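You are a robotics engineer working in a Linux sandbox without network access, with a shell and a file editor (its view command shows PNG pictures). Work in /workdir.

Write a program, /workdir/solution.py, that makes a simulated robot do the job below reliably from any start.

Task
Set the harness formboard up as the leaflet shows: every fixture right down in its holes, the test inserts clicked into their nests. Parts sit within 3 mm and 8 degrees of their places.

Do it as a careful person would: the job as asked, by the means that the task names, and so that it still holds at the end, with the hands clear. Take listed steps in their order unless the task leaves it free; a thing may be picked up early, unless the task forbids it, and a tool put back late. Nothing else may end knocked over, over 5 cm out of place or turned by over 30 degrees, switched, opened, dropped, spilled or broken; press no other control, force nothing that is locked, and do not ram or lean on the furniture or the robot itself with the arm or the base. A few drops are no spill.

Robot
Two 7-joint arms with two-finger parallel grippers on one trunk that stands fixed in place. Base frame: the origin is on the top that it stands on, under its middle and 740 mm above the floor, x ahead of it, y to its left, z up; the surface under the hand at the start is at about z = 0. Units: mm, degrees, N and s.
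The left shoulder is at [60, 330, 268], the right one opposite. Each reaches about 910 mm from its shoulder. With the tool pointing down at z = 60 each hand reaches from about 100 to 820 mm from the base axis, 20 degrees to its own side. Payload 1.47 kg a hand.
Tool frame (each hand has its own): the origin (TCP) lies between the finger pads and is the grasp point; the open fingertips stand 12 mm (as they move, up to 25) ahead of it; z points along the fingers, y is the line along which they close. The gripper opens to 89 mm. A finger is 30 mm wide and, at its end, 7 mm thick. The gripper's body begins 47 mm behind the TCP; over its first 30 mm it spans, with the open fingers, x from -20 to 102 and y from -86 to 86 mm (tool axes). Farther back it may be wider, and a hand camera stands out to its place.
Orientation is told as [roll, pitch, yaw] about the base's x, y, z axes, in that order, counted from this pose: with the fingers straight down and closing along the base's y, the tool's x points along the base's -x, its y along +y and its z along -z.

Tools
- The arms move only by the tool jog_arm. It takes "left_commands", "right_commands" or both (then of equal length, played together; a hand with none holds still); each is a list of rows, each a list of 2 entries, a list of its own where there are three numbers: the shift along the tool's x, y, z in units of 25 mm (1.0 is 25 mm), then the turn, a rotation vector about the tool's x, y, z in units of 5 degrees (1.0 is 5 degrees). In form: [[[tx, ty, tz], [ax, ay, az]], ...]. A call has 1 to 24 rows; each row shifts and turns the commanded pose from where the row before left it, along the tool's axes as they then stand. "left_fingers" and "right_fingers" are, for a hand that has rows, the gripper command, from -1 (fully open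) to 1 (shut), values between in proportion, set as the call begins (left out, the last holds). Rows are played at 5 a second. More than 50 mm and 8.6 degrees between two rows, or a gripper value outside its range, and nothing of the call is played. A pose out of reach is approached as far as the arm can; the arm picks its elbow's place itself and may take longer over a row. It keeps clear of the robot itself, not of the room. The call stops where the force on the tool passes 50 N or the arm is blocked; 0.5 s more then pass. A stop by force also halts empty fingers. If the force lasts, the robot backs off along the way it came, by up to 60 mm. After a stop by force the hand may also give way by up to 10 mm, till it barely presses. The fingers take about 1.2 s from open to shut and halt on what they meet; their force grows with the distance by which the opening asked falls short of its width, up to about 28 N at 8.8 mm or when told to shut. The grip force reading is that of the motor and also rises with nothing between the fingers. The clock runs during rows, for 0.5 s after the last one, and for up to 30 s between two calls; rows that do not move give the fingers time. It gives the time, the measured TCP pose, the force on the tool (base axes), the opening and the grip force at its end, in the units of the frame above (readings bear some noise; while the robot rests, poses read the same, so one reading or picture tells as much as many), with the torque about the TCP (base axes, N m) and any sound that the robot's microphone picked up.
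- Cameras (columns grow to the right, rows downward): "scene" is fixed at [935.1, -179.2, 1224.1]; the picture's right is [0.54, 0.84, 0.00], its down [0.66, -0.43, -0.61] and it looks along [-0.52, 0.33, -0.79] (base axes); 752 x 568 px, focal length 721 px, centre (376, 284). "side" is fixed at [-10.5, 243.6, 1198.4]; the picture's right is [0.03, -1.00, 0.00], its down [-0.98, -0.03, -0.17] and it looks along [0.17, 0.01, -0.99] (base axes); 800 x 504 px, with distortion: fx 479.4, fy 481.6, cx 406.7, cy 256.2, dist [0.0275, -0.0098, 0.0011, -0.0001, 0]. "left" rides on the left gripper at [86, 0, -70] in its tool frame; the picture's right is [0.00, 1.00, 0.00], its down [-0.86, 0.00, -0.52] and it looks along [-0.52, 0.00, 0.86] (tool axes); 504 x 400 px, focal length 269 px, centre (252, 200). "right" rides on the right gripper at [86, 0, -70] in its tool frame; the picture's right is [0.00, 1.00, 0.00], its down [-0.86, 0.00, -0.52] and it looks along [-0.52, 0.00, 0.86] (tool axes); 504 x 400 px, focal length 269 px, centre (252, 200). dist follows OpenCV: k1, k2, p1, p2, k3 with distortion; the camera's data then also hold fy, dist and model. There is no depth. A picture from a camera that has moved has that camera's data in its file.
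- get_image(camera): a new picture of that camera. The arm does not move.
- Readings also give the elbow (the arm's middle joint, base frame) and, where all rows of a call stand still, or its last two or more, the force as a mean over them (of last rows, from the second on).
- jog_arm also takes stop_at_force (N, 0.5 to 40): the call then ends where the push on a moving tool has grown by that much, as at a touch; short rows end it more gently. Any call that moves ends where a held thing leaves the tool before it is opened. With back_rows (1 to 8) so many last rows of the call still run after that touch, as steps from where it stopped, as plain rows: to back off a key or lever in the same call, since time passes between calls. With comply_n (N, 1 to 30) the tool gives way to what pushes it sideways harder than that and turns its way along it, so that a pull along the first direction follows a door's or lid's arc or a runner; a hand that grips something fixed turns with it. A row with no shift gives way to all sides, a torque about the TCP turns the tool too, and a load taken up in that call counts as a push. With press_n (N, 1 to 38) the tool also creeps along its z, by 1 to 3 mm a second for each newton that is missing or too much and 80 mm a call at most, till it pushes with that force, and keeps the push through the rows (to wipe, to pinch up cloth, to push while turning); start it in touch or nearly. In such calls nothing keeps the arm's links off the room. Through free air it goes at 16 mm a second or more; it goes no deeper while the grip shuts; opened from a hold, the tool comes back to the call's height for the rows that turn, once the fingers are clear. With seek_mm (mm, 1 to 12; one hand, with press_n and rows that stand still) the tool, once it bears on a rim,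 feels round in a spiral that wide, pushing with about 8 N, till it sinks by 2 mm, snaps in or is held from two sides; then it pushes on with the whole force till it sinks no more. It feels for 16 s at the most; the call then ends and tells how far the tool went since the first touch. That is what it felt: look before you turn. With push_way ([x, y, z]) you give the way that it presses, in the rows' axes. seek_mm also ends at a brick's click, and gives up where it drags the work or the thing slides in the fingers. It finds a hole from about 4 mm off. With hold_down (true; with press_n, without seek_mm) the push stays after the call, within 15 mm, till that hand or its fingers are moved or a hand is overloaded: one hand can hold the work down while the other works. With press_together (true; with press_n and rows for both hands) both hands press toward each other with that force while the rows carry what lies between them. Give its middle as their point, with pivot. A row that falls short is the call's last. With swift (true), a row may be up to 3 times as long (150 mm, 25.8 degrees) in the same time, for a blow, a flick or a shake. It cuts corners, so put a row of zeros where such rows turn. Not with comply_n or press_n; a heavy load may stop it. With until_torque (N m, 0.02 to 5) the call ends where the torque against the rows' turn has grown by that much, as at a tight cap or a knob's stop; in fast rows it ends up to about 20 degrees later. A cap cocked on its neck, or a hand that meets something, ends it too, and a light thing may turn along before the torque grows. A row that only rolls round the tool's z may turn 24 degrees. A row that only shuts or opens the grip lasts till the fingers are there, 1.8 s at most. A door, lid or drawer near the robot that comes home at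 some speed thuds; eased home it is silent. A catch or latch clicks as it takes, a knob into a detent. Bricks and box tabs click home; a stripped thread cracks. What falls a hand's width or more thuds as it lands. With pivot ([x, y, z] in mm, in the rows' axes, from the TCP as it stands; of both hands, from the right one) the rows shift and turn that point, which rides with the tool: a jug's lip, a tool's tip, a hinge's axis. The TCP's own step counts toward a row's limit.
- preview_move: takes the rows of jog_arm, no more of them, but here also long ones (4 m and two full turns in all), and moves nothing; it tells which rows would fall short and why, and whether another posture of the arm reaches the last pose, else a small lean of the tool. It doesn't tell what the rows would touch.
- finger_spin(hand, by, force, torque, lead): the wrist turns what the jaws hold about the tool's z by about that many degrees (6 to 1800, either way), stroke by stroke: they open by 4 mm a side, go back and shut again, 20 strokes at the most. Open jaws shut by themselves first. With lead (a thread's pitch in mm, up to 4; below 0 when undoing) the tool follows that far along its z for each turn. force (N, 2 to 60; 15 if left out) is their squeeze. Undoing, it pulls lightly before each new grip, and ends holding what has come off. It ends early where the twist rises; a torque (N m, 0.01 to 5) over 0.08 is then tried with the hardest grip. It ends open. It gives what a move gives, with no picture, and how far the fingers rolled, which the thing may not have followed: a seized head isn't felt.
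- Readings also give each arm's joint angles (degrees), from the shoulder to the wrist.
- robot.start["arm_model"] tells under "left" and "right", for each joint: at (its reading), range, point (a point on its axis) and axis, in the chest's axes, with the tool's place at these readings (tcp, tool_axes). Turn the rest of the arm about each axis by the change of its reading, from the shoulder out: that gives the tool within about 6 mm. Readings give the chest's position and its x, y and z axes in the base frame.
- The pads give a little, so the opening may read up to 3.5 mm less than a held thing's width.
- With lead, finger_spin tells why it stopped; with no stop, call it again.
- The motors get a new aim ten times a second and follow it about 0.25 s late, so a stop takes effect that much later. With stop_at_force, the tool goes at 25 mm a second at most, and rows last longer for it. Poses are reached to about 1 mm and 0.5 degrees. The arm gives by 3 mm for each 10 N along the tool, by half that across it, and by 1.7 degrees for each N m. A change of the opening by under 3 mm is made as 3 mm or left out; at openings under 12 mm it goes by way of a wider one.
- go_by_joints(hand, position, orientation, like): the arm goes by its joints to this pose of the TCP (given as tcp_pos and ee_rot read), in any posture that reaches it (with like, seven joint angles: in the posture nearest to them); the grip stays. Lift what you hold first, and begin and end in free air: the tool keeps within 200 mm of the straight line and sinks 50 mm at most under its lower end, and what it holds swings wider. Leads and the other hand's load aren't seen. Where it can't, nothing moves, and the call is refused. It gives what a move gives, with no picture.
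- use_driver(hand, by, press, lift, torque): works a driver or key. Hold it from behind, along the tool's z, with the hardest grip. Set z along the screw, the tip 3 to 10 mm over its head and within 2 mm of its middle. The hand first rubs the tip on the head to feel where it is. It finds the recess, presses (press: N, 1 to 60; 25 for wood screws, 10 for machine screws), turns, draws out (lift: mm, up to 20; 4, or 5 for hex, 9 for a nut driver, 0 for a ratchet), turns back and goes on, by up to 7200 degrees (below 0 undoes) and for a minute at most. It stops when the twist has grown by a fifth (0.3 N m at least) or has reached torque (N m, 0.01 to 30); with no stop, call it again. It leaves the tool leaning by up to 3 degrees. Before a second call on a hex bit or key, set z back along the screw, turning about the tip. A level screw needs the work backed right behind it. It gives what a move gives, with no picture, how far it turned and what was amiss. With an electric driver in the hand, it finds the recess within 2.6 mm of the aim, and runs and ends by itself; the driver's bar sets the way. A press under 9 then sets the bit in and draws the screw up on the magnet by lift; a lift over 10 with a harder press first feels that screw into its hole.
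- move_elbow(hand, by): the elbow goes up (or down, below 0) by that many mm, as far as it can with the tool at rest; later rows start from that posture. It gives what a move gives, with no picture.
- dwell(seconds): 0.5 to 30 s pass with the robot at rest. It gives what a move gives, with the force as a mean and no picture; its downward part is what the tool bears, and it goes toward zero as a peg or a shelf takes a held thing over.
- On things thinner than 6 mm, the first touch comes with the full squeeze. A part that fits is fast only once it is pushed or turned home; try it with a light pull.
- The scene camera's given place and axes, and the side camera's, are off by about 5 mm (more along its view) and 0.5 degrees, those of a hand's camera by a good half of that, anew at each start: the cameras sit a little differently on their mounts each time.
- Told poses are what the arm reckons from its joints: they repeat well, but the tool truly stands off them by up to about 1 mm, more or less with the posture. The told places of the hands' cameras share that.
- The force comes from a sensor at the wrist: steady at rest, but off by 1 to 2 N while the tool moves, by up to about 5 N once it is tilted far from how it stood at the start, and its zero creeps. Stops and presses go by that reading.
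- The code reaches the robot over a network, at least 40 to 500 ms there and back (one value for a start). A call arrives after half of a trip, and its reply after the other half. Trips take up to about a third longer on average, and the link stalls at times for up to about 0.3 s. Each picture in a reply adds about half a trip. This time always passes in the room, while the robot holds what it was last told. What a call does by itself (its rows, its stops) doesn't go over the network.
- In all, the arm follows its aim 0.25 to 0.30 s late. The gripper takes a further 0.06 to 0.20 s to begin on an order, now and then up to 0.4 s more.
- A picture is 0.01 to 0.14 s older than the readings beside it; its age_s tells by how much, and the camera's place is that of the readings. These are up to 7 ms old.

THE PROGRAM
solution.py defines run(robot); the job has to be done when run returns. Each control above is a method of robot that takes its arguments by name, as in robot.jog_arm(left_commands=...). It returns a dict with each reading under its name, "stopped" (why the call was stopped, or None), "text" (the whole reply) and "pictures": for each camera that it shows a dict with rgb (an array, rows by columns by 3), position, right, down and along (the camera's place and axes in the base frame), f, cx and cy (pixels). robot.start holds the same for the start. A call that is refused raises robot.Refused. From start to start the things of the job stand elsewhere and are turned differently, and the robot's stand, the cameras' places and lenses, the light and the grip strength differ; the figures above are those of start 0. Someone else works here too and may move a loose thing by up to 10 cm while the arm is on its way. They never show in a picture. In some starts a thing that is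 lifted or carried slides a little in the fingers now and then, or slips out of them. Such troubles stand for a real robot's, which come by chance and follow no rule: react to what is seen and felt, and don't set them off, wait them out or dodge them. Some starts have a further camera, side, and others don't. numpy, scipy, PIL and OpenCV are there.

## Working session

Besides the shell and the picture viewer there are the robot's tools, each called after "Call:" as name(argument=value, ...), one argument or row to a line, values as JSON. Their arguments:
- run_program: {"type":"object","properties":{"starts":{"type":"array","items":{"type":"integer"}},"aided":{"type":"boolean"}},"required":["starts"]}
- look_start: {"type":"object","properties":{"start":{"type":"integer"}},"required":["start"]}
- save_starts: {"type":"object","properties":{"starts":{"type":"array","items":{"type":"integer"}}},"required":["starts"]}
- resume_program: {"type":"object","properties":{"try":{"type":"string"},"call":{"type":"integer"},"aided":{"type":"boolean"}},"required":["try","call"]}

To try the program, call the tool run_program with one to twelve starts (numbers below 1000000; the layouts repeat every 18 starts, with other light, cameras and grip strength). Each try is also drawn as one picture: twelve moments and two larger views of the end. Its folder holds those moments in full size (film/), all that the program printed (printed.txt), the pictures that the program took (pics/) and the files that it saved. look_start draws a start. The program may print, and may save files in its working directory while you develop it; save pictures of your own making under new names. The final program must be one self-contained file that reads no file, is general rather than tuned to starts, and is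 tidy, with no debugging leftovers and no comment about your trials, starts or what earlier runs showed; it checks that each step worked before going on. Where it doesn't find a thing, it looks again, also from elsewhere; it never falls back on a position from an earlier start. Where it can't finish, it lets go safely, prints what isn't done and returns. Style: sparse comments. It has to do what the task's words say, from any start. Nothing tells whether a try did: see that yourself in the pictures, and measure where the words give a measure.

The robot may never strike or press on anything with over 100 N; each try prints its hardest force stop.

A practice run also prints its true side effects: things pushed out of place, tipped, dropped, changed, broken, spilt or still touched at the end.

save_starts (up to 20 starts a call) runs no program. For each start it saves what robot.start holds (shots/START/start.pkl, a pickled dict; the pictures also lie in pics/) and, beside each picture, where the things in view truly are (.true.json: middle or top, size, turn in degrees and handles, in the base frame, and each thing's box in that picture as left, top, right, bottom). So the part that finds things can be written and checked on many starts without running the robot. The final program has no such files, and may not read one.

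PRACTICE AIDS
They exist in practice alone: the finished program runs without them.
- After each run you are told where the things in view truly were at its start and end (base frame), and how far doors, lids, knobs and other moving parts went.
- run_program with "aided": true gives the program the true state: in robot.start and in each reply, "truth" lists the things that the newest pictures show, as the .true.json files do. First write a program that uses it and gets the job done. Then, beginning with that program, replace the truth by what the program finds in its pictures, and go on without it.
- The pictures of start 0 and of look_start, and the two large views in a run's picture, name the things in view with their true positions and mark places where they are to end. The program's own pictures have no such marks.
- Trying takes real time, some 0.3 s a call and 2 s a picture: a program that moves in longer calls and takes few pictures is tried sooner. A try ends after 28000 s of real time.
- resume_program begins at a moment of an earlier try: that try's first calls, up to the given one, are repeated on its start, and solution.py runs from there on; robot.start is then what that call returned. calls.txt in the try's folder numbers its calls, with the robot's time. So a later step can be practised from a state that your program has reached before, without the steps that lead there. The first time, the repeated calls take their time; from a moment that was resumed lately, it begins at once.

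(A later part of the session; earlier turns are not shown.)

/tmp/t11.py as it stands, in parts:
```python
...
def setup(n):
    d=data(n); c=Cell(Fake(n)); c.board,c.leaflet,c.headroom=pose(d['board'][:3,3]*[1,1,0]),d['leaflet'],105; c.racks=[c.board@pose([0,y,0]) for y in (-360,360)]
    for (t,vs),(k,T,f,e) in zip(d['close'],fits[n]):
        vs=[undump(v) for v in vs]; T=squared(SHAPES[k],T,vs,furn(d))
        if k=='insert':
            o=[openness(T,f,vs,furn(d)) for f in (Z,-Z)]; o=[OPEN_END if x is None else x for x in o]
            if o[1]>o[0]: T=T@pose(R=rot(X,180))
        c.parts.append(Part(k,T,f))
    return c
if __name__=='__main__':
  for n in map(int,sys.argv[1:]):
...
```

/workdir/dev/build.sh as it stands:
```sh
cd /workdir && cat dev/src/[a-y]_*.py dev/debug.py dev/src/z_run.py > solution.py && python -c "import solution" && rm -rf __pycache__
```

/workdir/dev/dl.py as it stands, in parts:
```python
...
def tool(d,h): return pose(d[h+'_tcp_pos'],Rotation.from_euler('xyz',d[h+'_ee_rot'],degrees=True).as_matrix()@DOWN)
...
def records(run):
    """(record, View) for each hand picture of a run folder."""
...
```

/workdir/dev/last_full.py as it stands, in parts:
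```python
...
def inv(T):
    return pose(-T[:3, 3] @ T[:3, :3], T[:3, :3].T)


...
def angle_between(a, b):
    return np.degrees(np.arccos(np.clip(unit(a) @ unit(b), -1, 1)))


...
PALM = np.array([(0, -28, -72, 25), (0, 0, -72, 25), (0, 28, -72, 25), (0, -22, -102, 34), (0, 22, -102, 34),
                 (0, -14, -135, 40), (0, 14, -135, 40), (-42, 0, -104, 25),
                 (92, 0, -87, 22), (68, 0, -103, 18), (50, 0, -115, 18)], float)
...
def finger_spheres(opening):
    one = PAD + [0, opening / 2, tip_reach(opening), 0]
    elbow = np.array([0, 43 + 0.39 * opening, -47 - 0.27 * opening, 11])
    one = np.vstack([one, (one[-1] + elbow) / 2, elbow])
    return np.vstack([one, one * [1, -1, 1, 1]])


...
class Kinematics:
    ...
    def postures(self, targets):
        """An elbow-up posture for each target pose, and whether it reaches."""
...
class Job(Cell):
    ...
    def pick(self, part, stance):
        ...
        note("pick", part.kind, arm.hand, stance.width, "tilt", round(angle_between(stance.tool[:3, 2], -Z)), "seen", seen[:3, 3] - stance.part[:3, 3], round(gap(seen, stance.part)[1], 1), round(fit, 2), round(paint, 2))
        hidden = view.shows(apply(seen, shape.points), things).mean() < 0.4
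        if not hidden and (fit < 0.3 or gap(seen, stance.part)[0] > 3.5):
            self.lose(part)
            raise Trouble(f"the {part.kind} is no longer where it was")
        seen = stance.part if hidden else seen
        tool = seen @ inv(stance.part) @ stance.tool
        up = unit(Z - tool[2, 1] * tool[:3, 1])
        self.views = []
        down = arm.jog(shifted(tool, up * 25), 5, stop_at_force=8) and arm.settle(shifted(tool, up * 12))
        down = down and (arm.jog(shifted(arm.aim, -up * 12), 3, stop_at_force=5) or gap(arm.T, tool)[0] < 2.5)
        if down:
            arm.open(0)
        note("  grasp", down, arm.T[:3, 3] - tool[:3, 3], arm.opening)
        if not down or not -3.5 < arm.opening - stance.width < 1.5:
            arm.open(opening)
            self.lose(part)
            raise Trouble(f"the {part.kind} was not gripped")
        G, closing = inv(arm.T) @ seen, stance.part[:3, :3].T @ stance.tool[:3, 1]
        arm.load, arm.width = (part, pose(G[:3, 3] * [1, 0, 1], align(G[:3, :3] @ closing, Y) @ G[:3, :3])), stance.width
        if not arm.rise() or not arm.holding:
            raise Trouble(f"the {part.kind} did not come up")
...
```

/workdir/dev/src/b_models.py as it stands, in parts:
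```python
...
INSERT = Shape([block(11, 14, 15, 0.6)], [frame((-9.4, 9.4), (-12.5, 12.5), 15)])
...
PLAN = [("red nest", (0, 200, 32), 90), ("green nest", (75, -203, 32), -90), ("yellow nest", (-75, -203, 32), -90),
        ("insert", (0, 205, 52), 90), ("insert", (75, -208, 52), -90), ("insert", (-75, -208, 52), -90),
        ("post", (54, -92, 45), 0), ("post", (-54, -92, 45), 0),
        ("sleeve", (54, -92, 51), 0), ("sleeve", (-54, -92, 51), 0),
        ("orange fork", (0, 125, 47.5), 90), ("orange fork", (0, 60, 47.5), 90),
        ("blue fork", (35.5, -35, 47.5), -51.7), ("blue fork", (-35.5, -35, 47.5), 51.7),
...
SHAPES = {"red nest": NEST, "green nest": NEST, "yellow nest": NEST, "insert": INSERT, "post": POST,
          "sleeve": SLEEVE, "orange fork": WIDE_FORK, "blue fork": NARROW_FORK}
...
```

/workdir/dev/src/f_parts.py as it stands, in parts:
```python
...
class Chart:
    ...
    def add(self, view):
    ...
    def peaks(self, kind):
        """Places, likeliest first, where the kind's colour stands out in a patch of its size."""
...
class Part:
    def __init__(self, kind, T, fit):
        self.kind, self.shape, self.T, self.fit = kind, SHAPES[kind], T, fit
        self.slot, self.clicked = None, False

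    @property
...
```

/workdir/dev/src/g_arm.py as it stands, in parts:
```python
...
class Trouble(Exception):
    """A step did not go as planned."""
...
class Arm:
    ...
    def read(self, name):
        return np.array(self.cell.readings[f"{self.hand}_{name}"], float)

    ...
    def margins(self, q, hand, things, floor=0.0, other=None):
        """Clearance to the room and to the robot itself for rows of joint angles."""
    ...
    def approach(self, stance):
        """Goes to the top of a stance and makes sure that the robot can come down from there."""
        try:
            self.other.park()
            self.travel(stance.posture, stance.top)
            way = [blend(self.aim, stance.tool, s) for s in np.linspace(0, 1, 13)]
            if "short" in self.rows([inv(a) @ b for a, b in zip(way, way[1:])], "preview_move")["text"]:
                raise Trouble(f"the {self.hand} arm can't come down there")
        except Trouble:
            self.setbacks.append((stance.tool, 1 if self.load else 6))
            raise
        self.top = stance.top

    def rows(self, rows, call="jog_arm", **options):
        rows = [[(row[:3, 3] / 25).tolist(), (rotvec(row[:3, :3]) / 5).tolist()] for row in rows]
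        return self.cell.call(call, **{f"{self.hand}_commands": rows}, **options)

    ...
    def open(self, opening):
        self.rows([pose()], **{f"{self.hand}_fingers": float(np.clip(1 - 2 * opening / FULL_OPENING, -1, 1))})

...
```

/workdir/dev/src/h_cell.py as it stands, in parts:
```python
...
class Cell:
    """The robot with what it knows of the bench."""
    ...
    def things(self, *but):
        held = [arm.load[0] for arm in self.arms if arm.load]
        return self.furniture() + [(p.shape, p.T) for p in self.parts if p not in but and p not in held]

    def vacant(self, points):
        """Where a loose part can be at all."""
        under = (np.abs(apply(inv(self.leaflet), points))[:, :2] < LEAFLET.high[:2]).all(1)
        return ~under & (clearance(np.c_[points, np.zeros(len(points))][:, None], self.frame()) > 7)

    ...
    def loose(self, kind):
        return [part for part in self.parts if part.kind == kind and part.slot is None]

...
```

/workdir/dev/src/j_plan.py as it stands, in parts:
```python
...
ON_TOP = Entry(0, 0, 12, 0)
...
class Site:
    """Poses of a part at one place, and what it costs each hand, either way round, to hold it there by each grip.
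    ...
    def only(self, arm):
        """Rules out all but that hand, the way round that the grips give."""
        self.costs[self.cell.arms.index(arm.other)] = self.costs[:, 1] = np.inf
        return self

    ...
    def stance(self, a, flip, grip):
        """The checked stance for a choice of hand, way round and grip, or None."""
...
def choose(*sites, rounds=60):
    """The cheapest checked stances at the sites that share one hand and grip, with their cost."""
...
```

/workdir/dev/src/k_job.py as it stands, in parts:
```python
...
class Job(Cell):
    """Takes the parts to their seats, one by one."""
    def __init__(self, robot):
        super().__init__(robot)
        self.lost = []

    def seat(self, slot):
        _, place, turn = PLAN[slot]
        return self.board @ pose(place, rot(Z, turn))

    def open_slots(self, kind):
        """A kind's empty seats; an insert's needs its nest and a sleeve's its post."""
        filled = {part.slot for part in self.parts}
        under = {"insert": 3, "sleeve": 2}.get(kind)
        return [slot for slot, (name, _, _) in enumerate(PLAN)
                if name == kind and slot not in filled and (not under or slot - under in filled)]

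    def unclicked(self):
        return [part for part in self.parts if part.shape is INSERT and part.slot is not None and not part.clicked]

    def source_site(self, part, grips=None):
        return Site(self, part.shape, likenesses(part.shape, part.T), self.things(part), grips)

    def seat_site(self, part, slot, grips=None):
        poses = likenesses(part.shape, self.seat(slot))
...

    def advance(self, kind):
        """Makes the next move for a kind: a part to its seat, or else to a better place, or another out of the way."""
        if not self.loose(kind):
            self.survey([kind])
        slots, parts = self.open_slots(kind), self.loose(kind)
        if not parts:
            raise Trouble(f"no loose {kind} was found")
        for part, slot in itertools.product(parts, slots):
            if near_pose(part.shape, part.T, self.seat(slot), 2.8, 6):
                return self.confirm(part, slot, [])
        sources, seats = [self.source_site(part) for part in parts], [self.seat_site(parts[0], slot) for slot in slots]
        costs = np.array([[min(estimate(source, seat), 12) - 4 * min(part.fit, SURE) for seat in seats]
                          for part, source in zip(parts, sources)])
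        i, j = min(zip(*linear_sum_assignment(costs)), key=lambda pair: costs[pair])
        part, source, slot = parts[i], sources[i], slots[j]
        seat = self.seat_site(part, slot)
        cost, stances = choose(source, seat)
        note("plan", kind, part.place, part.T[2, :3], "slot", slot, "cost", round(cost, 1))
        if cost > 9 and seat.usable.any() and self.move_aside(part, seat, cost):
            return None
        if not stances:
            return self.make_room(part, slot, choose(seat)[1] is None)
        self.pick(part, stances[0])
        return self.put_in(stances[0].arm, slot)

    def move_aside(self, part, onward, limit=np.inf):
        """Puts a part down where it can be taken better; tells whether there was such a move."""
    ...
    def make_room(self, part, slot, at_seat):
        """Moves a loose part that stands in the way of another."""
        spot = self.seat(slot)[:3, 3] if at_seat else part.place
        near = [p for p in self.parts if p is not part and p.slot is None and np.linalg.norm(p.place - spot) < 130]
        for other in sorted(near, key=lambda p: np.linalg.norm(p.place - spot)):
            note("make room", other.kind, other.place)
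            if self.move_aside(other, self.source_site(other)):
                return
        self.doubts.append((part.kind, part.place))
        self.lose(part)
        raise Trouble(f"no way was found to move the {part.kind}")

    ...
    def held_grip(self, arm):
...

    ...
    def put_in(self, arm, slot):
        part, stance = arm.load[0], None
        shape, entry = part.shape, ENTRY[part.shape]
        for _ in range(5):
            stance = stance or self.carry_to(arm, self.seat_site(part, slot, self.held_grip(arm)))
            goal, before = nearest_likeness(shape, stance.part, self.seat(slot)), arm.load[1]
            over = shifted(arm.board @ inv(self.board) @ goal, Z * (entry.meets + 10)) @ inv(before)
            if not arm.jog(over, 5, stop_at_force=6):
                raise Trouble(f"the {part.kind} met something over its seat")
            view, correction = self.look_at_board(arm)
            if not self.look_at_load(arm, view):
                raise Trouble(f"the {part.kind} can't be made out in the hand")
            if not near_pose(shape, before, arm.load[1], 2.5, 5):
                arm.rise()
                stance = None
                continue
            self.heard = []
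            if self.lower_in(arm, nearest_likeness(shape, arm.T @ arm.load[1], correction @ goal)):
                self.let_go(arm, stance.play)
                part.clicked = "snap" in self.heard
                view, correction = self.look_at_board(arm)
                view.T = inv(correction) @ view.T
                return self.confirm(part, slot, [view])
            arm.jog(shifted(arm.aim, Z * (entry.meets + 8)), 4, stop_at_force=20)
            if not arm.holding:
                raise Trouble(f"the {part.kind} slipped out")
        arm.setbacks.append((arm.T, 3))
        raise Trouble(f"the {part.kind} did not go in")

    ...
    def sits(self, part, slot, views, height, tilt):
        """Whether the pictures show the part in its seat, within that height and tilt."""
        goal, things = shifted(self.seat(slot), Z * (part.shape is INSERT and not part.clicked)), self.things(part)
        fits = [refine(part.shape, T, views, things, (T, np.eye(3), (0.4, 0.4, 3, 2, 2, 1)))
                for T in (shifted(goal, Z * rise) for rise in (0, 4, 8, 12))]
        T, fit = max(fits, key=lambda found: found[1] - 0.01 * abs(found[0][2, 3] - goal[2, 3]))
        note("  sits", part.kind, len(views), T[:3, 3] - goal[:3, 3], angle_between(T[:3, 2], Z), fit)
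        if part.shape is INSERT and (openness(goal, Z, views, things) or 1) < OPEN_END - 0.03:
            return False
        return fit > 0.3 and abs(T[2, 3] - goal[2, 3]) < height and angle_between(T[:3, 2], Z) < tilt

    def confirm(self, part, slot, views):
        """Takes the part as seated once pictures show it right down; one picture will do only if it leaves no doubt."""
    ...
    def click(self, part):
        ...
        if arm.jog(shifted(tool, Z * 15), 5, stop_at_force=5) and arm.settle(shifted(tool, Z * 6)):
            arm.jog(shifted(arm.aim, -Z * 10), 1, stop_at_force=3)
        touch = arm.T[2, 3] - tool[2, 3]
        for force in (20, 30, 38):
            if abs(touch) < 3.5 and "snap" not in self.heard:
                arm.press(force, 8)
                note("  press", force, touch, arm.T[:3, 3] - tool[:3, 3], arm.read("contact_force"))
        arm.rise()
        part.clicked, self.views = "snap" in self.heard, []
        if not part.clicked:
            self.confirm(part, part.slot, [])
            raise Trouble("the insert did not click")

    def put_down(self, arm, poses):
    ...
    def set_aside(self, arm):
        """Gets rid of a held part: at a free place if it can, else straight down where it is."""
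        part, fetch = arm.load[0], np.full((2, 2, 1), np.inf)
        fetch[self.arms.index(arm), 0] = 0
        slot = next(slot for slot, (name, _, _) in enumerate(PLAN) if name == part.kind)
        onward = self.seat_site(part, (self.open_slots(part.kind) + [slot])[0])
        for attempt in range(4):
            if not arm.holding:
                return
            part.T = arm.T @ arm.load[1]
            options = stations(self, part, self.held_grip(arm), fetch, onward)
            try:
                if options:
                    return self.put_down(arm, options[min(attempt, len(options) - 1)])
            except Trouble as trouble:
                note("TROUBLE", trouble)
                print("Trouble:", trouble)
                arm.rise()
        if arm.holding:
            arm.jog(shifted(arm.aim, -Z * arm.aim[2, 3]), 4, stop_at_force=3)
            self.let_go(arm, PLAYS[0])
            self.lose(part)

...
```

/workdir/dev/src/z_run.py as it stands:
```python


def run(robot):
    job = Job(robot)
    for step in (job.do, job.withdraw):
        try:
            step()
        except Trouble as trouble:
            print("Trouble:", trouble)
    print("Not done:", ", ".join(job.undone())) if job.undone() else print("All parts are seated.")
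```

```bash
cd /workdir && cat > dev/ed.py <<'E'
def edit(f,*pairs):
    p=f'/workdir/dev/{f}.py' if '/' in f or f in('debug','dl') else f'/workdir/dev/src/{f}.py'
    s=open(p).read()
    for a,b in pairs:
        assert s.count(a)==1,(f,a,s.count(a))
        s=s.replace(a,b)
    open(p,'w').write(s)
E
python - <<'E'
exec(open('/workdir/dev/ed.py').read())
edit('g_arm',("""            if "short" in self.rows([inv(a) @ b for a, b in zip(way, way[1:])], "preview_move")["text"]:
""","""            if f"{self.hand} hand would fall short" in self.rows([inv(a) @ b for a, b in zip(way, way[1:])], "preview_move"):
"""),("(stance.tool, 1 if self.load else 6)","(stance.tool, 6)"))
edit('f_parts',("""        self.kind, self.shape, self.T, self.fit = kind, SHAPES[kind], T, fit
        self.slot, self.clicked = None, False
""","""        self.kind, self.shape, self.T, self.fit, self.slot = kind, SHAPES[kind], T, fit, None
"""))
edit('k_job',
("        self.lost = []\n","        self.lost, self.clicked = [], set()\n"),
("part.slot is not None and not part.clicked]","part.slot not in {None, *self.clicked}]"),
("""                part.clicked = "snap" in self.heard
""","""                self.clicked = self.clicked | {slot} if "snap" in self.heard else self.clicked - {slot}
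"""),
("(part.shape is INSERT and not part.clicked)","(part.shape is INSERT and slot not in self.clicked)"),
("""        part.clicked, self.views = "snap" in self.heard, []
        if not part.clicked:
            self.confirm(part, part.slot, [])
            raise Trouble("the insert did not click")
""","""        self.views = []
        if "snap" not in self.heard:
            self.confirm(part, part.slot, [])
            raise Trouble("the insert did not click")
        self.clicked.add(part.slot)
"""),
("""    def advance(self, kind):""","""    def onward_site(self, part):
        slots = [slot for slot, (name, _, _) in enumerate(PLAN) if name == part.kind]
        return self.seat_site(part, (self.open_slots(part.kind) + slots)[0])

    def advance(self, kind):"""),
("self.move_aside(other, self.source_site(other))","self.move_aside(other, self.onward_site(other))"),
("""        slot = next(slot for slot, (name, _, _) in enumerate(PLAN) if name == part.kind)
        onward = self.seat_site(part, (self.open_slots(part.kind) + [slot])[0])
""","""        onward = self.onward_site(part)
"""))
E
cat > /tmp/t16.py <<'E'
import sys; argv=sys.argv[1:]; sys.argv=sys.argv[:1]
exec(open('/tmp/t11.py').read().replace('Cell(Fake','Job(Fake'))
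def dry(c):
    """plan all moves without moving"""
    def pick(part,st):
        print('     pick',st.arm.hand,st.width,st.play,'tilt',round(angle_between(st.tool[:3,2],-Z)),'own',st.arm.margins(st.arm.kin.postures(st.tool[None])[0],np.vstack([PALM,finger_spheres(st.width+2*st.play)]),[])[1].round()) if c.verbose else None
        st.arm.load=(part,inv(st.tool)@st.part); st.arm.width=st.width
    def put_in(arm,slot):
        part=arm.load[0]; arm.load=None; part.T,part.slot=c.seat(slot),slot
    def put_down(arm,poses):
        part=arm.load[0]; cost,st=choose(Site(c,part.shape,poses,c.things(part),c.held_grip(arm),entry=ON_TOP).only(arm)); part.T=st[0].part; arm.load=None
    c.pick,c.put_in,c.put_down=pick,put_in,put_down
    def nt(*t):
        c.verbose=t[0]!='plan' or t[-1]>3.9
        if c.verbose: print('  ',*(np.round(x,1) if isinstance(x,(np.ndarray,float)) else x for x in t))
    globals()['note']=nt
    for kind in SHAPES:
        for _ in range(8):
            if not c.open_slots(kind) or not c.loose(kind): break
            try: c.advance(kind)
            except Trouble as t: print('   TROUBLE',t)
if __name__=='__main__':
  for n in map(int,argv):
    c=setup(n); t0=time.time(); print('start',n); dry(c); print('  time',round(time.time()-t0))
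E
sed -i 's/^if __name__==.__main__.:/if False:/' /tmp/t11.py; cp /tmp/t11.py /tmp/t16.py /tmp/fits.pkl dev/; (python /tmp/t16.py 1 7 10 > /tmp/o1 2>&1 &  python /tmp/t16.py 13 16 4 5 2 > /tmp/o2 2>&1; wait); cat /tmp/o1 /tmp/o2
```

```text
start 1
   plan insert [ 257.6 -296.    27.2] [1. 0. 0.] slot 3 cost inf
   station [520.  580.1  11.3] [1. 0. 0.] 0.9
     pick left 28 6.0 tilt 0 own [60.]
   plan insert [ 188.4 -294.4   11.5] [ 1.  0. -0.] slot 4 cost inf
   station [520.  580.1  11.3] [1. 0. 0.] 1.8
     pick left 30 6.0 tilt 15 own [45.]
   plan post [162.3 546.5   9.4] [ 1.   0.2 -0.1] slot 6 cost 4.3
     pick left 10 6.0 tilt 52 own [47.]
   plan blue fork [ 49.6 417.9  31.7] [ 0. -0.  1.] slot 14 cost 4.9
     pick left 30 6.0 tilt 30 own [20.]
   plan blue fork [378.4 361.2   8.1] [1. 0. 0.] slot 13 cost inf
   station [565.  550.1   8.3] [1. 0. 0.] 3.7
     pick left 63 6.0 tilt 0 own [60.]
   plan blue fork [565.  550.1   8.3] [-1. -0.  0.] slot 13 cost 5.2
     pick left 30 6.0 tilt 60 own [60.]
  time 150
start 7
   plan orange fork [432.6 295.    7.8] [1. 0. 0.] slot 10 cost inf
   station [520.  384.8   8.3] [1. 0. 0.] 1.7
     pick left 38 6.0 tilt 0 own [60.]
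   plan orange fork [520.  384.8   8.3] [1. 0. 0.] slot 10 cost 4.4
     pick left 38 6.0 tilt 60 own [60.]
   plan blue fork [ 76.8 -12.2  31.4] [ 0. -0.  1.] slot 12 cost 4.6
     pick left 30 6.0 tilt 15 own [18.]
  time 121
start 10
   plan insert [ 194.5 -730.1   11.4] [-1.  0. -0.] slot 5 cost inf
   station [205.  140.4  27.3] [1. 0. 0.] 0.9
     pick right 28 6.0 tilt 0 own [60.]
   plan orange fork [434.2 159.8   8.2] [ 1.  0. -0.] slot 11 cost 5.1
     pick left 38 6.0 tilt 60 own [60.]
  time 126
start 13
   plan post [153.8 161.4   9.2] [ 1.  -0.  -0.2] slot 6 cost 4.7
     pick right 10 6.0 tilt 40 own [42.]
   plan blue fork [388.2 303.7   7.9] [ 1. -0. -0.] slot 12 cost 5.5
     pick left 30 6.0 tilt 60 own [60.]
   plan blue fork [ 76.6 154.7   8.1] [ 1. -0.  0.] slot 13 cost 6.4
     pick left 30 6.0 tilt 60 own [37.]
  time 128
start 16
   plan blue fork [474.1 325.7   8.2] [ 1. -0.  0.] slot 14 cost inf
   station [415.  640.5   8.3] [1. 0. 0.] 2.0
     pick left 30 6.0 tilt 0 own [60.]
   plan blue fork [415.  640.5   8.3] [1. 0. 0.] slot 14 cost 4.4
     pick left 30 6.0 tilt 60 own [60.]
  time 124
start 4
   plan orange fork [113.5 164.7   8.1] [-1. -0. -0.] slot 11 cost 5.7
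     pick right 38 6.0 tilt 30 own [42.]
  time 118
start 5
   plan insert [ 266.9 -727.4   11.3] [ 1. -0.  0.] slot 4 cost 4.6
     pick right 28 3.0 tilt 45 own [60.]
   plan insert [ 107.2 -589.    11.2] [ 1. -0. -0.] slot 3 cost inf
   station [ 295.  -639.7   27.3] [1. 0. 0.] 1.2
     pick right 28 6.0 tilt 15 own [60.]
  time 78
start 2
   plan insert [ 258.6 -391.6   11.4] [1. 0. 0.] slot 3 cost inf
   station [ 310.  -229.7   27.3] [1. 0. 0.] 1.3
     pick right 28 6.0 tilt 15 own [60.]
  time 67
```

```bash
cd /workdir && sh dev/build.sh
```

```text
(no output)
```

Call:
run_program(
  starts=[1,2,4,5,6,7,10,12],
)

```text
start 1: the program ran to its end; ended at 2033 s after 1169 calls; force stops 0; side effects: none; picture: runs/017_start1/film.png
truly, at the start (base frame, mm): orange routing fork middle [207.0, 594.0, 32.0], turned 85.0 degrees; orange routing fork middle [124.0, 399.0, 32.0], turned 123.0 degrees; blue routing fork middle [49.0, 418.0, 32.0], turned -94.0 degrees; blue routing fork middle [379.0, 361.0, 8.0], turned -179.0 degrees; blue routing fork middle [95.0, 207.0, 32.0], turned 63.0 degrees; blue routing fork middle [569.0, 463.0, 32.0], turned -136.0 degrees; corner post middle [163.0, 547.0, 9.0], turned 88.0 degrees; corner sleeve middle [317.0, -367.0, 13.0], turned -105.0 degrees; corner post middle [400.0, 591.0, 29.0], turned 88.0 degrees; corner sleeve middle [459.0, -159.0, 13.0], turned 97.0 degrees; red connector nest middle [350.0, -225.0, 20.0], turned -90.0 degrees; green connector nest middle [24.0, -133.0, 16.0], turned -84.0 degrees; yellow connector nest middle [255.0, -166.0, 15.0], turned -179.0 degrees; test insert middle [391.0, -311.0, 27.0], turned 62.0 degrees; test insert middle [188.0, -294.0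, 11.0], turned 98.0 degrees; test insert middle [258.0, -296.0, 27.0], turned 38.0 degrees
truly, at the end (base frame, mm): orange routing fork middle [325.0, 160.0, 48.0], turned -90.0 degrees; orange routing fork middle [325.0, 225.0, 48.0], turned 90.0 degrees; blue routing fork middle [400.0, -40.0, 48.0], turned 90.0 degrees; blue routing fork middle [289.0, 65.0, 48.0], turned 49.0 degrees; blue routing fork middle [250.0, -40.0, 48.0], turned 91.0 degrees; blue routing fork middle [360.0, 65.0, 48.0], turned 129.0 degrees; corner post middle [378.0, 9.0, 45.0], turned 75.0 degrees; corner sleeve middle [271.0, 9.0, 51.0], turned 107.0 degrees; corner post middle [271.0, 8.0, 45.0], turned -25.0 degrees; corner sleeve middle [379.0, 9.0, 51.0], turned -123.0 degrees; red connector nest middle [325.0, 300.0, 32.0], turned 90.0 degrees; green connector nest middle [400.0, -103.0, 32.0], turned -90.0 degrees; yellow connector nest middle [250.0, -103.0, 32.0], turned -90.0 degrees; test insert middle [400.0, -108.0, 52.0], turned -90.0 degrees; test insert middle [250.0, -108.0, 52.0], turned 90.0 degrees; test insert middle [325.0, 305.0, 52.0], turned 90.0 degrees
Trouble: the insert met something over its seat
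Trouble: the insert has swung in the hand
Trouble: the insert has swung in the hand
Trouble: the insert has swung in the hand
Trouble: the insert was not gripped
Trouble: the insert can't be put there as it is held
Trouble: the insert has swung in the hand
Trouble: go_by_joints was refused: it found no way there; nothing moved
Trouble: the orange fork did not come up
All parts are seated.

start 2: the program crashed; ended at 3816 s after 1594 calls; force stops 0; side effects: none; picture: runs/017_start2/film.png
truly, at the start (base frame, mm): orange routing fork middle [190.0, 359.0, 32.0], turned 83.0 degrees; orange routing fork middle [406.0, 566.0, 32.0], turned -65.0 degrees; blue routing fork middle [569.0, 438.0, 32.0], turned 26.0 degrees; blue routing fork middle [459.0, 424.0, 32.0], turned -45.0 degrees; blue routing fork middle [397.0, 620.0, 32.0], turned 82.0 degrees; blue routing fork middle [151.0, 459.0, 32.0], turned 174.0 degrees; corner post middle [268.0, 356.0, 21.0], turned -67.0 degrees; corner sleeve middle [350.0, -402.0, 13.0], turned -95.0 degrees; corner post middle [418.0, 368.0, 29.0], turned -76.0 degrees; corner sleeve middle [472.0, -183.0, 13.0], turned 87.0 degrees; red connector nest middle [350.0, -225.0, 20.0], turned -90.0 degrees; green connector nest middle [187.0, -284.0, 15.0], turned -107.0 degrees; yellow connector nest middle [295.0, -225.0, 20.0], turned -90.0 degrees; test insert middle [408.0, -390.0, 11.0], turned -84.0 degrees; test insert middle [258.0, -392.0, 11.0], turned 9.0 degrees; test insert middle [333.0, -300.0, 27.0], turned -83.0 degrees
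truly, at the end (base frame, mm): orange routing fork middle [325.0, 225.0, 48.0], turned -90.0 degrees; orange routing fork middle [325.0, 160.0, 48.0], turned -90.0 degrees; blue routing fork middle [289.0, 65.0, 48.0], turned 52.0 degrees; blue routing fork middle [250.0, -40.0, 48.0], turned 90.0 degrees; blue routing fork middle [400.0, -40.0, 48.0], turned 90.0 degrees; blue routing fork middle [361.0, 65.0, 48.0], turned 129.0 degrees; corner post middle [308.0, 10.0, 37.0], turned -175.0 degrees; corner sleeve middle [350.0, -402.0, 13.0], turned -95.0 degrees; corner post middle [379.0, 8.0, 45.0], turned -19.0 degrees; corner sleeve middle [379.0, 8.0, 51.0], turned 80.0 degrees; red connector nest middle [325.0, 300.0, 32.0], turned 90.0 degrees; green connector nest middle [400.0, -103.0, 32.0], turned -90.0 degrees; yellow connector nest middle [250.0, -103.0, 32.0], turned -90.0 degrees; test insert middle [250.0, -108.0, 52.0], turned 90.0 degrees; test insert middle [400.0, -108.0, 52.0], turned 90.0 degrees; test insert middle [325.0, 305.0, 52.0], turned -90.0 degrees
Trouble: the insert can't be put there as it is held
Trouble: the insert can't be put there as it is held
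Trouble: the post is not right down in its seat
Trouble: the post was not gripped
Trouble: no clear way for the arm
Trouble: no clear way for the arm
Trouble: no clear way for the arm
Trouble: no clear way for the arm
Trouble: no clear way for the arm
Trouble: no clear way for the arm
Trouble: no clear way for the arm
Trouble: no clear way for the arm
Trouble: no clear way for the arm
Trouble: no clear way for the arm
Trouble: no clear way for the arm
Trouble: no clear way for the arm
Trouble: no clear way for the arm
Trouble: no clear way for the arm
Trouble: no clear way for the arm
Trouble: no clear way for the arm
Trouble: no clear way for the arm
Trouble: the orange fork was not gripped
Trouble: the post is not right down in its seat
Trouble: no clear way for the arm
Trouble: no way was found to move the post
Traceback (most recent call last):
  File "solution.py", line 2044, in run
    step()
    ~~~~^^
  File "solution.py", line 1961, in do
    self.fill(kind)
    ~~~~~~~~~^^^^^^
  File "solution.py", line 1929, in fill
    self.find_lost()
    ~~~~~~~~~~~~~~^^
  File "solution.py", line 1913, in find_lost
    self.survey([part.kind], part.place)
    ~~~~~~~~~~~^^^^^^^^^^^^^^^^^^^^^^^^^
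  File "solution.py", line 1273, in survey
    self.gather(kind, chart, tried[kind], 0.3 - 0.05 * attempt)
    ~~~~~~~~~~~^^^^^^^^^^^^^^^^^^^^^^^^^^^^^^^^^^^^^^^^^^^^^^^^
  File "solution.py", line 1242, in gather
    for point in [point for point in peaks[self.vacant(peaks)] if fresh(point)][:8 + 2 * self.missing(kind)]:
                                           ~~~~~~~~~~~^^^^^^^
  File "solution.py", line 1123, in vacant
    return ~under & (clearance(np.c_[points, np.zeros(len(points))][:, None], self.frame()) > 7)
                     ~~~~~~~~~^^^^^^^^^^^^^^^^^^^^^^^^^^^^^^^^^^^^^^^^^^^^^^^^^^^^^^^^^^^^^
  File "solution.py", line 833, in clearance
    limit = np.repeat(best.reshape(len(spheres), -1).min(1), spheres.shape[1])
                      ~~~~~~~~~~~~^^^^^^^^^^^^^^^^^^
ValueError: cannot reshape array of size 0 into shape (0,newaxis)

start 4: the program ran to its end; ended at 1370 s after 848 calls; force stops 0; side effects: none; picture: runs/017_start4/film.png
truly, at the start (base frame, mm): orange routing fork middle [113.0, 165.0, 8.0], turned 179.0 degrees; orange routing fork middle [452.0, 198.0, 32.0], turned -174.0 degrees; blue routing fork middle [121.0, -166.0, 32.0], turned -100.0 degrees; blue routing fork middle [66.0, 224.0, 32.0], turned -141.0 degrees; blue routing fork middle [305.0, 253.0, 32.0], turned -77.0 degrees; blue routing fork middle [32.0, -127.0, 32.0], turned -159.0 degrees; corner post middle [514.0, 169.0, 29.0], turned 172.0 degrees; corner sleeve middle [378.0, -675.0, 29.0], turned 88.0 degrees; corner post middle [366.0, 17.0, 29.0], turned -100.0 degrees; corner sleeve middle [97.0, -646.0, 13.0], turned 56.0 degrees; red connector nest middle [300.0, -575.0, 20.0], turned -90.0 degrees; green connector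 nest middle [57.0, -480.0, 16.0], turned 91.0 degrees; yellow connector nest middle [245.0, -575.0, 20.0], turned -90.0 degrees; test insert middle [266.0, -691.0, 27.0], turned -71.0 degrees; test insert middle [126.0, -692.0, 11.0], turned -5.0 degrees; test insert middle [258.0, -632.0, 27.0], turned -81.0 degrees
truly, at the end (base frame, mm): orange routing fork middle [275.0, -190.0, 48.0], turned -90.0 degrees; orange routing fork middle [275.0, -125.0, 48.0], turned 90.0 degrees; blue routing fork middle [240.0, -285.0, 48.0], turned -128.0 degrees; blue routing fork middle [200.0, -390.0, 48.0], turned -90.0 degrees; blue routing fork middle [350.0, -390.0, 48.0], turned -90.0 degrees; blue routing fork middle [310.0, -285.0, 48.0], turned -51.0 degrees; corner post middle [329.0, -342.0, 45.0], turned -118.0 degrees; corner sleeve middle [329.0, -342.0, 51.0], turned -117.0 degrees; corner post middle [221.0, -341.0, 45.0], turned -15.0 degrees; corner sleeve middle [220.0, -341.0, 51.0], turned 120.0 degrees; red connector nest middle [275.0, -50.0, 32.0], turned 90.0 degrees; green connector nest middle [350.0, -453.0, 32.0], turned -90.0 degrees; yellow connector nest middle [200.0, -453.0, 32.0], turned -91.0 degrees; test insert middle [200.0, -458.0, 52.0], turned -91.0 degrees; test insert middle [350.0, -458.0, 52.0], turned 90.0 degrees; test insert middle [275.0, -45.0, 52.0], turned 90.0 degrees
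Trouble: the right arm was stopped on its way: stopped (right hand): the held thing left the tool; the commanded pose is now the measured one
All parts are seated.

start 5: the program crashed; ended at 11670 s after 6587 calls; force stops 0; side effects: none; picture: runs/017_start5/film.png
truly, at the start (base frame, mm): orange routing fork middle [442.0, -101.0, 32.0], turned 72.0 degrees; orange routing fork middle [22.0, -180.0, 32.0], turned 94.0 degrees; blue routing fork middle [264.0, 282.0, 32.0], turned -27.0 degrees; blue routing fork middle [49.0, -77.0, 32.0], turned -9.0 degrees; blue routing fork middle [56.0, 213.0, 32.0], turned 78.0 degrees; corner post middle [403.0, 195.0, 29.0], turned 166.0 degrees; corner sleeve middle [193.0, -732.0, 13.0], turned -1.0 degrees; corner post middle [60.0, 108.0, 29.0], turned -168.0 degrees; corner sleeve middle [376.0, -743.0, 13.0], turned -111.0 degrees; red connector nest middle [300.0, -575.0, 20.0], turned -90.0 degrees; green connector nest middle [190.0, -575.0, 20.0], turned -90.0 degrees; yellow connector nest middle [245.0, -575.0, 20.0], turned -90.0 degrees; test insert middle [267.0, -727.0, 11.0], turned -144.0 degrees; test insert middle [107.0, -589.0, 11.0], turned 93.0 degrees; test insert middle [236.0, -640.0, 27.0], turned -138.0 degrees; leaflet middle [580.0, -292.0, 133.0], turned -91.0 degrees
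truly, at the end (base frame, mm): orange routing fork middle [275.0, -125.0, 48.0], turned -90.0 degrees; orange routing fork middle [275.0, -190.0, 48.0], turned -90.0 degrees; blue routing fork middle [311.0, -285.0, 48.0], turned -52.0 degrees; blue routing fork middle [350.0, -390.0, 48.0], turned 90.0 degrees; blue routing fork middle [240.0, -285.0, 48.0], turned 51.0 degrees; blue routing fork middle [200.0, -390.0, 48.0], turned 90.0 degrees; corner post middle [221.0, -342.0, 45.0], turned 162.0 degrees; corner sleeve middle [221.0, -342.0, 51.0], turned -65.0 degrees; corner post middle [329.0, -342.0, 45.0], turned 132.0 degrees; corner sleeve middle [328.0, -342.0, 51.0], turned 165.0 degrees; red connector nest middle [275.0, -50.0, 32.0], turned 88.0 degrees; green connector nest middle [350.0, -453.0, 32.0], turned -90.0 degrees; yellow connector nest middle [200.0, -453.0, 32.0], turned -90.0 degrees; test insert middle [275.0, -42.0, 55.0], turned 88.0 degrees; test insert middle [350.0, -458.0, 52.0], turned 90.0 degrees; test insert middle [200.0, -458.0, 52.0], turned -90.0 degrees
not gripped
Trouble: no way was found to move the insert
Trouble: the insert was not gripped
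Trouble: the insert was not gripped
Trouble: the insert was not gripped
Trouble: the insert is no longer where it was
Trouble: the insert was not gripped
Trouble: the insert is no longer where it was
Trouble: the insert is no longer where it was
Trouble: the insert is no longer where it was
Trouble: no way was found to move the insert
Trouble: the insert is no longer where it was
Trouble: no way was found to move the post
Trouble: no way was found to move the post
Trouble: no way was found to move the post
Trouble: no way was found to move the post
Trouble: no way was found to move the post
Trouble: no way was found to move the post
Trouble: no way was found to move the post
Trouble: no way was found to move the post
Trouble: no way was found to move the post
Trouble: no way was found to move the post
Trouble: no way was found to move the post
Trouble: no way was found to move the post
Trouble: no way was found to move the post
Traceback (most recent call last):
  File "solution.py", line 2044, in run
    step()
    ~~~~^^
  File "solution.py", line 1961, in do
    self.fill(kind)
    ~~~~~~~~~^^^^^^
  File "solution.py", line 1929, in fill
    self.find_lost()
    ~~~~~~~~~~~~~~^^
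  File "solution.py", line 1913, in find_lost
    self.survey([part.kind], part.place)
    ~~~~~~~~~~~^^^^^^^^^^^^^^^^^^^^^^^^^
  File "solution.py", line 1273, in survey
    self.gather(kind, chart, tried[kind], 0.3 - 0.05 * attempt)
    ~~~~~~~~~~~^^^^^^^^^^^^^^^^^^^^^^^^^^^^^^^^^^^^^^^^^^^^^^^^
  File "solution.py", line 1242, in gather
    for point in [point for point in peaks[self.vacant(peaks)] if fresh(point)][:8 + 2 * self.missing(kind)]:
                                           ~~~~~~~~~~~^^^^^^^
  File "solution.py", line 1123, in vacant
    return ~under & (clearance(np.c_[points, np.zeros(len(points))][:, None], self.frame()) > 7)
                     ~~~~~~~~~^^^^^^^^^^^^^^^^^^^^^^^^^^^^^^^^^^^^^^^^^^^^^^^^^^^^^^^^^^^^^
  File "solution.py", line 833, in clearance
    limit = np.repeat(best.reshape(len(spheres), -1).min(1), spheres.shape[1])
                      ~~~~~~~~~~~~^^^^^^^^^^^^^^^^^^
ValueError: cannot reshape array of size 0 into shape (0,newaxis)

start 6: the program ran to its end; ended at 6592 s after 3233 calls; force stops 0; side effects: none; picture: runs/017_start6/film.png
truly, at the start (base frame, mm): orange routing fork middle [150.0, 44.0, 32.0], turned -151.0 degrees; orange routing fork middle [147.0, 113.0, 32.0], turned 17.0 degrees; blue routing fork middle [65.0, 156.0, 32.0], turned 173.0 degrees; blue routing fork middle [258.0, 435.0, 32.0], turned -34.0 degrees; blue routing fork middle [524.0, 241.0, 32.0], turned -169.0 degrees; blue routing fork middle [273.0, 394.0, 8.0], turned 90.0 degrees; corner post middle [496.0, 283.0, 9.0], turned 87.0 degrees; corner sleeve middle [478.0, -137.0, 13.0], turned -62.0 degrees; corner post middle [101.0, 214.0, 29.0], turned 16.0 degrees; corner sleeve middle [187.0,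 -522.0, 13.0], turned -33.0 degrees; red connector nest middle [447.0, -362.0, 17.0], turned -175.0 degrees; green connector nest middle [240.0, -425.0, 20.0], turned -90.0 degrees; yellow connector nest middle [309.0, -369.0, 19.0], turned -24.0 degrees; test insert middle [326.0, -445.0, 27.0], turned -94.0 degrees; test insert middle [240.0, -510.0, 31.0], turned -90.0 degrees; test insert middle [332.0, -506.0, 31.0], turned -120.0 degrees
truly, at the end (base frame, mm): orange routing fork middle [325.0, -40.0, 48.0], turned -90.0 degrees; orange routing fork middle [325.0, 25.0, 48.0], turned 90.0 degrees; blue routing fork middle [360.0, -135.0, 48.0], turned -52.0 degrees; blue routing fork middle [290.0, -135.0, 48.0], turned -128.0 degrees; blue routing fork middle [400.0, -240.0, 48.0], turned 90.0 degrees; blue routing fork middle [250.0, -240.0, 48.0], turned 90.0 degrees; corner post middle [254.0, -166.0, 37.0], turned 20.0 degrees; corner sleeve middle [379.0, -191.0, 51.0], turned 29.0 degrees; corner post middle [379.0, -191.0, 45.0], turned 170.0 degrees; corner sleeve middle [187.0, -522.0, 13.0], turned -33.0 degrees; red connector nest middle [325.0, 100.0, 32.0], turned 90.0 degrees; green connector nest middle [400.0, -303.0, 32.0], turned -89.0 degrees; yellow connector nest middle [251.0, -303.0, 32.0], turned -90.0 degrees; test insert middle [325.0, 105.0, 52.0], turned -90.0 degrees; test insert middle [251.0, -308.0, 52.0], turned -90.0 degrees; test insert middle [400.0, -308.0, 52.0], turned -89.0 degrees
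Trouble: go_by_joints was refused: it found no way there; nothing moved
Trouble: the post is not right down in its seat
Trouble: no clear way for the arm
Trouble: the post was not gripped
Trouble: the post was not gripped
Trouble: the post is no longer where it was
Trouble: the post is no longer where it was
Trouble: go_by_joints was refused: it found no way there; nothing moved
Trouble: the post is not right down in its seat
Trouble: the post is no longer where it was
Trouble: no clear way for the arm
Trouble: no clear way for the arm
Trouble: the post was not gripped
Trouble: no clear way for the arm
Trouble: no clear way for the arm
Trouble: the post was not gripped
Trouble: the post was not gripped
Trouble: the post is no longer where it was
Trouble: the post is no longer where it was
Trouble: the sleeve was not gripped
Not done: post, sleeve

start 7: the program ran to its end; ended at 1524 s after 938 calls; force stops 0; side effects: none; picture: runs/017_start7/film.png
truly, at the start (base frame, mm): orange routing fork middle [432.0, 296.0, 8.0], turned -38.0 degrees; orange routing fork middle [27.0, 141.0, 32.0], turned -119.0 degrees; blue routing fork middle [76.0, -11.0, 32.0], turned 179.0 degrees; blue routing fork middle [100.0, -120.0, 32.0], turned 96.0 degrees; blue routing fork middle [275.0, 466.0, 32.0], turned 60.0 degrees; blue routing fork middle [532.0, 247.0, 32.0], turned -19.0 degrees; corner post middle [46.0, 218.0, 29.0], turned -70.0 degrees; corner sleeve middle [291.0, -446.0, 29.0], turned 27.0 degrees; corner post middle [106.0, 413.0, 29.0], turned -12.0 degrees; corner sleeve middle [149.0, -548.0, 13.0], turned 107.0 degrees; red connector nest middle [300.0, -375.0, 20.0], turned -90.0 degrees; green connector nest middle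 [190.0, -375.0, 20.0], turned -90.0 degrees; yellow connector nest middle [245.0, -375.0, 20.0], turned -90.0 degrees; test insert middle [397.0, -530.0, 11.0], turned -127.0 degrees; test insert middle [198.0, -445.0, 27.0], turned 47.0 degrees; test insert middle [263.0, -531.0, 11.0], turned 50.0 degrees
truly, at the end (base frame, mm): orange routing fork middle [275.0, 75.0, 48.0], turned 90.0 degrees; orange routing fork middle [275.0, 10.0, 48.0], turned -90.0 degrees; blue routing fork middle [311.0, -85.0, 48.0], turned 128.0 degrees; blue routing fork middle [239.0, -85.0, 48.0], turned 52.0 degrees; blue routing fork middle [350.0, -190.0, 48.0], turned 90.0 degrees; blue routing fork middle [200.0, -190.0, 48.0], turned -90.0 degrees; corner post middle [329.0, -142.0, 45.0], turned 15.0 degrees; corner sleeve middle [220.0, -143.0, 51.0], turned 118.0 degrees; corner post middle [221.0, -142.0, 45.0], turned -148.0 degrees; corner sleeve middle [328.0, -141.0, 51.0], turned -151.0 degrees; red connector nest middle [275.0, 150.0, 32.0], turned 90.0 degrees; green connector nest middle [350.0, -253.0, 32.0], turned -90.0 degrees; yellow connector nest middle [200.0, -253.0, 32.0], turned -90.0 degrees; test insert middle [350.0, -258.0, 52.0], turned -91.0 degrees; test insert middle [275.0, 155.0, 52.0], turned -90.0 degrees; test insert middle [200.0, -258.0, 52.0], turned 90.0 degrees
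Trouble: the insert can't be put there as it is held
Trouble: the orange fork was not gripped
Trouble: the orange fork can't be put there as it is held
All parts are seated.

start 10: the program ran to its end; ended at 1930 s after 742 calls; force stops 0; side effects: none; picture: runs/017_start10/film.png
truly, at the start (base frame, mm): orange routing fork middle [434.0, 160.0, 8.0], turned -29.0 degrees; orange routing fork middle [181.0, 10.0, 32.0], turned -2.0 degrees; blue routing fork middle [267.0, 4.0, 21.0], turned 95.0 degrees; blue routing fork middle [3.0, 145.0, 32.0], turned 75.0 degrees; blue routing fork middle [379.0, 266.0, 32.0], turned -157.0 degrees; blue routing fork middle [450.0, 10.0, 32.0], turned -14.0 degrees; corner post middle [343.0, 6.0, 21.0], turned -78.0 degrees; corner sleeve middle [266.0, -645.0, 29.0], turned 92.0 degrees; corner post middle [5.0, -95.0, 29.0], turned -34.0 degrees; corner sleeve middle [394.0, -512.0, 13.0], turned -116.0 degrees; red connector nest middle [300.0, -575.0, 20.0], turned -90.0 degrees; green connector nest middle [190.0, -575.0, 20.0], turned -90.0 degrees; yellow connector nest middle [245.0, -575.0, 20.0], turned -90.0 degrees; test insert middle [425.0, -699.0, 14.0], turned -14.0 degrees; test insert middle [194.0, -730.0, 11.0], turned -59.0 degrees; test insert middle [278.0, -728.0, 11.0], turned 151.0 degrees
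truly, at the end (base frame, mm): orange routing fork middle [275.0, -190.0, 48.0], turned -90.0 degrees; orange routing fork middle [275.0, -125.0, 48.0], turned 90.0 degrees; blue routing fork middle [350.0, -390.0, 48.0], turned -89.0 degrees; blue routing fork middle [200.0, -390.0, 48.0], turned 90.0 degrees; blue routing fork middle [311.0, -285.0, 48.0], turned -52.0 degrees; blue routing fork middle [239.0, -285.0, 48.0], turned 52.0 degrees; corner post middle [221.0, -342.0, 45.0], turned -150.0 degrees; corner sleeve middle [330.0, -342.0, 51.0], turned 68.0 degrees; corner post middle [329.0, -342.0, 45.0], turned 47.0 degrees; corner sleeve middle [222.0, -342.0, 51.0], turned 138.0 degrees; red connector nest middle [300.0, -575.0, 20.0], turned -90.0 degrees; green connector nest middle [190.0, -575.0, 20.0], turned -90.0 degrees; yellow connector nest middle [245.0, -575.0, 20.0], turned -90.0 degrees; test insert middle [425.0, -699.0, 14.0], turned -14.0 degrees; test insert middle [194.0, -730.0, 11.0], turned -59.0 degrees; test insert middle [278.0, -728.0, 11.0], turned 151.0 degrees
Trouble: no clear way for the arm
Trouble: no clear way for the arm
Trouble: no clear way for the arm
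Trouble: no clear way for the arm
Trouble: no clear way for the arm
Trouble: no clear way for the arm
Trouble: no clear way for the arm
Trouble: no clear way for the arm
Trouble: no clear way for the arm
Trouble: no clear way for the arm
Trouble: no clear way for the arm
Trouble: no clear way for the arm
Trouble: no clear way for the arm
Trouble: no clear way for the arm
Trouble: no clear way for the arm
Trouble: no clear way for the arm
Trouble: no clear way for the arm
Trouble: no clear way for the arm
Trouble: no clear way for the arm
Trouble: no clear way for the arm
Trouble: no clear way for the arm
Trouble: no clear way for the arm
Trouble: no clear way for the arm
Trouble: no clear way for the arm
Trouble: no clear way for the arm
Trouble: no clear way for the arm
Trouble: no clear way for the arm
Trouble: no clear way for the arm
Trouble: no clear way for the arm
Trouble: no clear way for the arm
Trouble: no clear way for the arm
Trouble: no clear way for the arm
Trouble: no clear way for the arm
Trouble: no clear way for the arm
Trouble: no clear way for the arm
Trouble: no clear way for the arm
Trouble: no clear way for the arm
Trouble: no clear way for the arm
Trouble: no clear way for the arm
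Trouble: no clear way for the arm
Trouble: no clear way for the arm
Trouble: no clear way for the arm
Trouble: no clear way for the arm
Trouble: no clear way for the arm
Trouble: no clear way for the arm
Trouble: no clear way for the arm
Trouble: no clear way for the arm
Trouble: no clear way for the arm
Trouble: no clear way for the arm
Not done: red nest, green nest, yellow nest, insert, insert, insert

start 12: the program ran to its end; ended at 1861 s after 927 calls; force stops 0; side effects: none; picture: runs/017_start12/film.png
truly, at the start (base frame, mm): orange routing fork middle [241.0, 404.0, 21.0], turned 90.0 degrees; orange routing fork middle [178.0, 517.0, 8.0], turned -75.0 degrees; blue routing fork middle [492.0, 578.0, 8.0], turned -24.0 degrees; blue routing fork middle [453.0, 277.0, 32.0], turned -20.0 degrees; blue routing fork middle [484.0, 413.0, 32.0], turned -18.0 degrees; blue routing fork middle [165.0, 626.0, 32.0], turned 2.0 degrees; corner post middle [227.0, 611.0, 29.0], turned -38.0 degrees; corner sleeve middle [180.0, -94.0, 13.0], turned 65.0 degrees; corner post middle [403.0, 406.0, 21.0], turned 28.0 degrees; corner sleeve middle [403.0, -163.0, 29.0], turned -5.0 degrees; red connector nest middle [350.0, -175.0, 20.0], turned -90.0 degrees; green connector nest middle [240.0, -175.0, 20.0], turned -90.0 degrees; yellow connector nest middle [295.0, -175.0, 20.0], turned -90.0 degrees; test insert middle [395.0, -344.0, 11.0], turned 1.0 degrees; test insert middle [342.0, -300.0, 27.0], turned -91.0 degrees; test insert middle [325.0, -239.0, 27.0], turned 62.0 degrees
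truly, at the end (base frame, mm): orange routing fork middle [325.0, 210.0, 48.0], turned -90.0 degrees; orange routing fork middle [325.0, 275.0, 48.0], turned -90.0 degrees; blue routing fork middle [361.0, 115.0, 48.0], turned -52.0 degrees; blue routing fork middle [400.0, 10.0, 48.0], turned 90.0 degrees; blue routing fork middle [250.0, 10.0, 48.0], turned -90.0 degrees; blue routing fork middle [289.0, 115.0, 48.0], turned -128.0 degrees; corner post middle [378.0, 58.0, 45.0], turned -105.0 degrees; corner sleeve middle [378.0, 58.0, 51.0], turned 6.0 degrees; corner post middle [271.0, 58.0, 45.0], turned 40.0 degrees; corner sleeve middle [270.0, 59.0, 51.0], turned 67.0 degrees; red connector nest middle [325.0, 350.0, 32.0], turned 90.0 degrees; green connector nest middle [400.0, -53.0, 32.0], turned -89.0 degrees; yellow connector nest middle [250.0, -53.0, 32.0], turned -90.0 degrees; test insert middle [400.0, -58.0, 52.0], turned 91.0 degrees; test insert middle [250.0, -58.0, 52.0], turned -91.0 degrees; test insert middle [325.0, 355.0, 52.0], turned 90.0 degrees
Trouble: the post did not come up
Trouble: the orange fork was not gripped
All parts are seated.
```

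```bash
cd /workdir
cat > dev/lg.sh <<'E'
# usage: lg.sh run from_call to_call
awk -v a=$2 -v b=$3 '{c=$1; gsub(/[^0-9]/,"",c); if (c+0>=a && c+0<=b) print}' /workdir/runs/$1/log.txt | grep -v "   board " | sed -E 's/ t[0-9]+ w[0-9]+\]/]/; s/  +/ /g' | cut -c1-${4:-200}
E
grep -n -m3 TROUBLE runs/017_start10/log.txt; sh dev/lg.sh 017_start10 150 260 | grep -v "^.*inspect\|mouth" | head -8; echo; grep TROUBLE runs/017_start2/log.txt | head -5;  grep TROUBLE runs/017_start6/log.txt | head -4; grep TROUBLE runs/017_start5/log.txt | head -4
```

```text
198:[c290 p65 t801 w1308] TROUBLE no clear way for the arm
201:[c291 p65 t807 w1317] TROUBLE no clear way for the arm
204:[c292 p65 t812 w1332] TROUBLE no clear way for the arm
[c152 p35] + get_image {'taken': ''}
[c157 p36] + get_image {'taken': ''}
[c160 p37] + get_image {'taken': ''}
[c163 p38] + get_image {'taken': ''}
[c166 p39] + get_image {'taken': ''}
[c166 p39] another viewpoint: no clear way for the arm
[c166 p39] another viewpoint: no clear way for the arm
[c171 p40] + get_image {'taken': ''}

[c399 p78 t952 w980] TROUBLE the insert can't be put there as it is held
[c446 p85 t1046 w1059] TROUBLE the insert can't be put there as it is held
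[c738 p125 t1647 w1630] TROUBLE the post is not right down in its seat
[c839 p147 t1904 w1884] TROUBLE the post was not gripped
[c1073 p188 t2591 w2539] TROUBLE no clear way for the arm
[c493 p79 t933 w932] TROUBLE go_by_joints was refused: it found no way there; nothing moved
[c556 p90 t1040 w1037] TROUBLE the post is not right down in its seat
[c731 p131 t1379 w1393] TROUBLE no clear way for the arm
[c746 p132 t1411 w1422] TROUBLE the post was not gripped
[c350 p65 t638 w683] TROUBLE the insert was not gripped
[c407 p76 t737 w790] TROUBLE the insert is not right down in its seat
[c488 p96 t884 w927] TROUBLE the insert was not gripped
[c522 p101 t942 w974] TROUBLE the insert was not gripped
```

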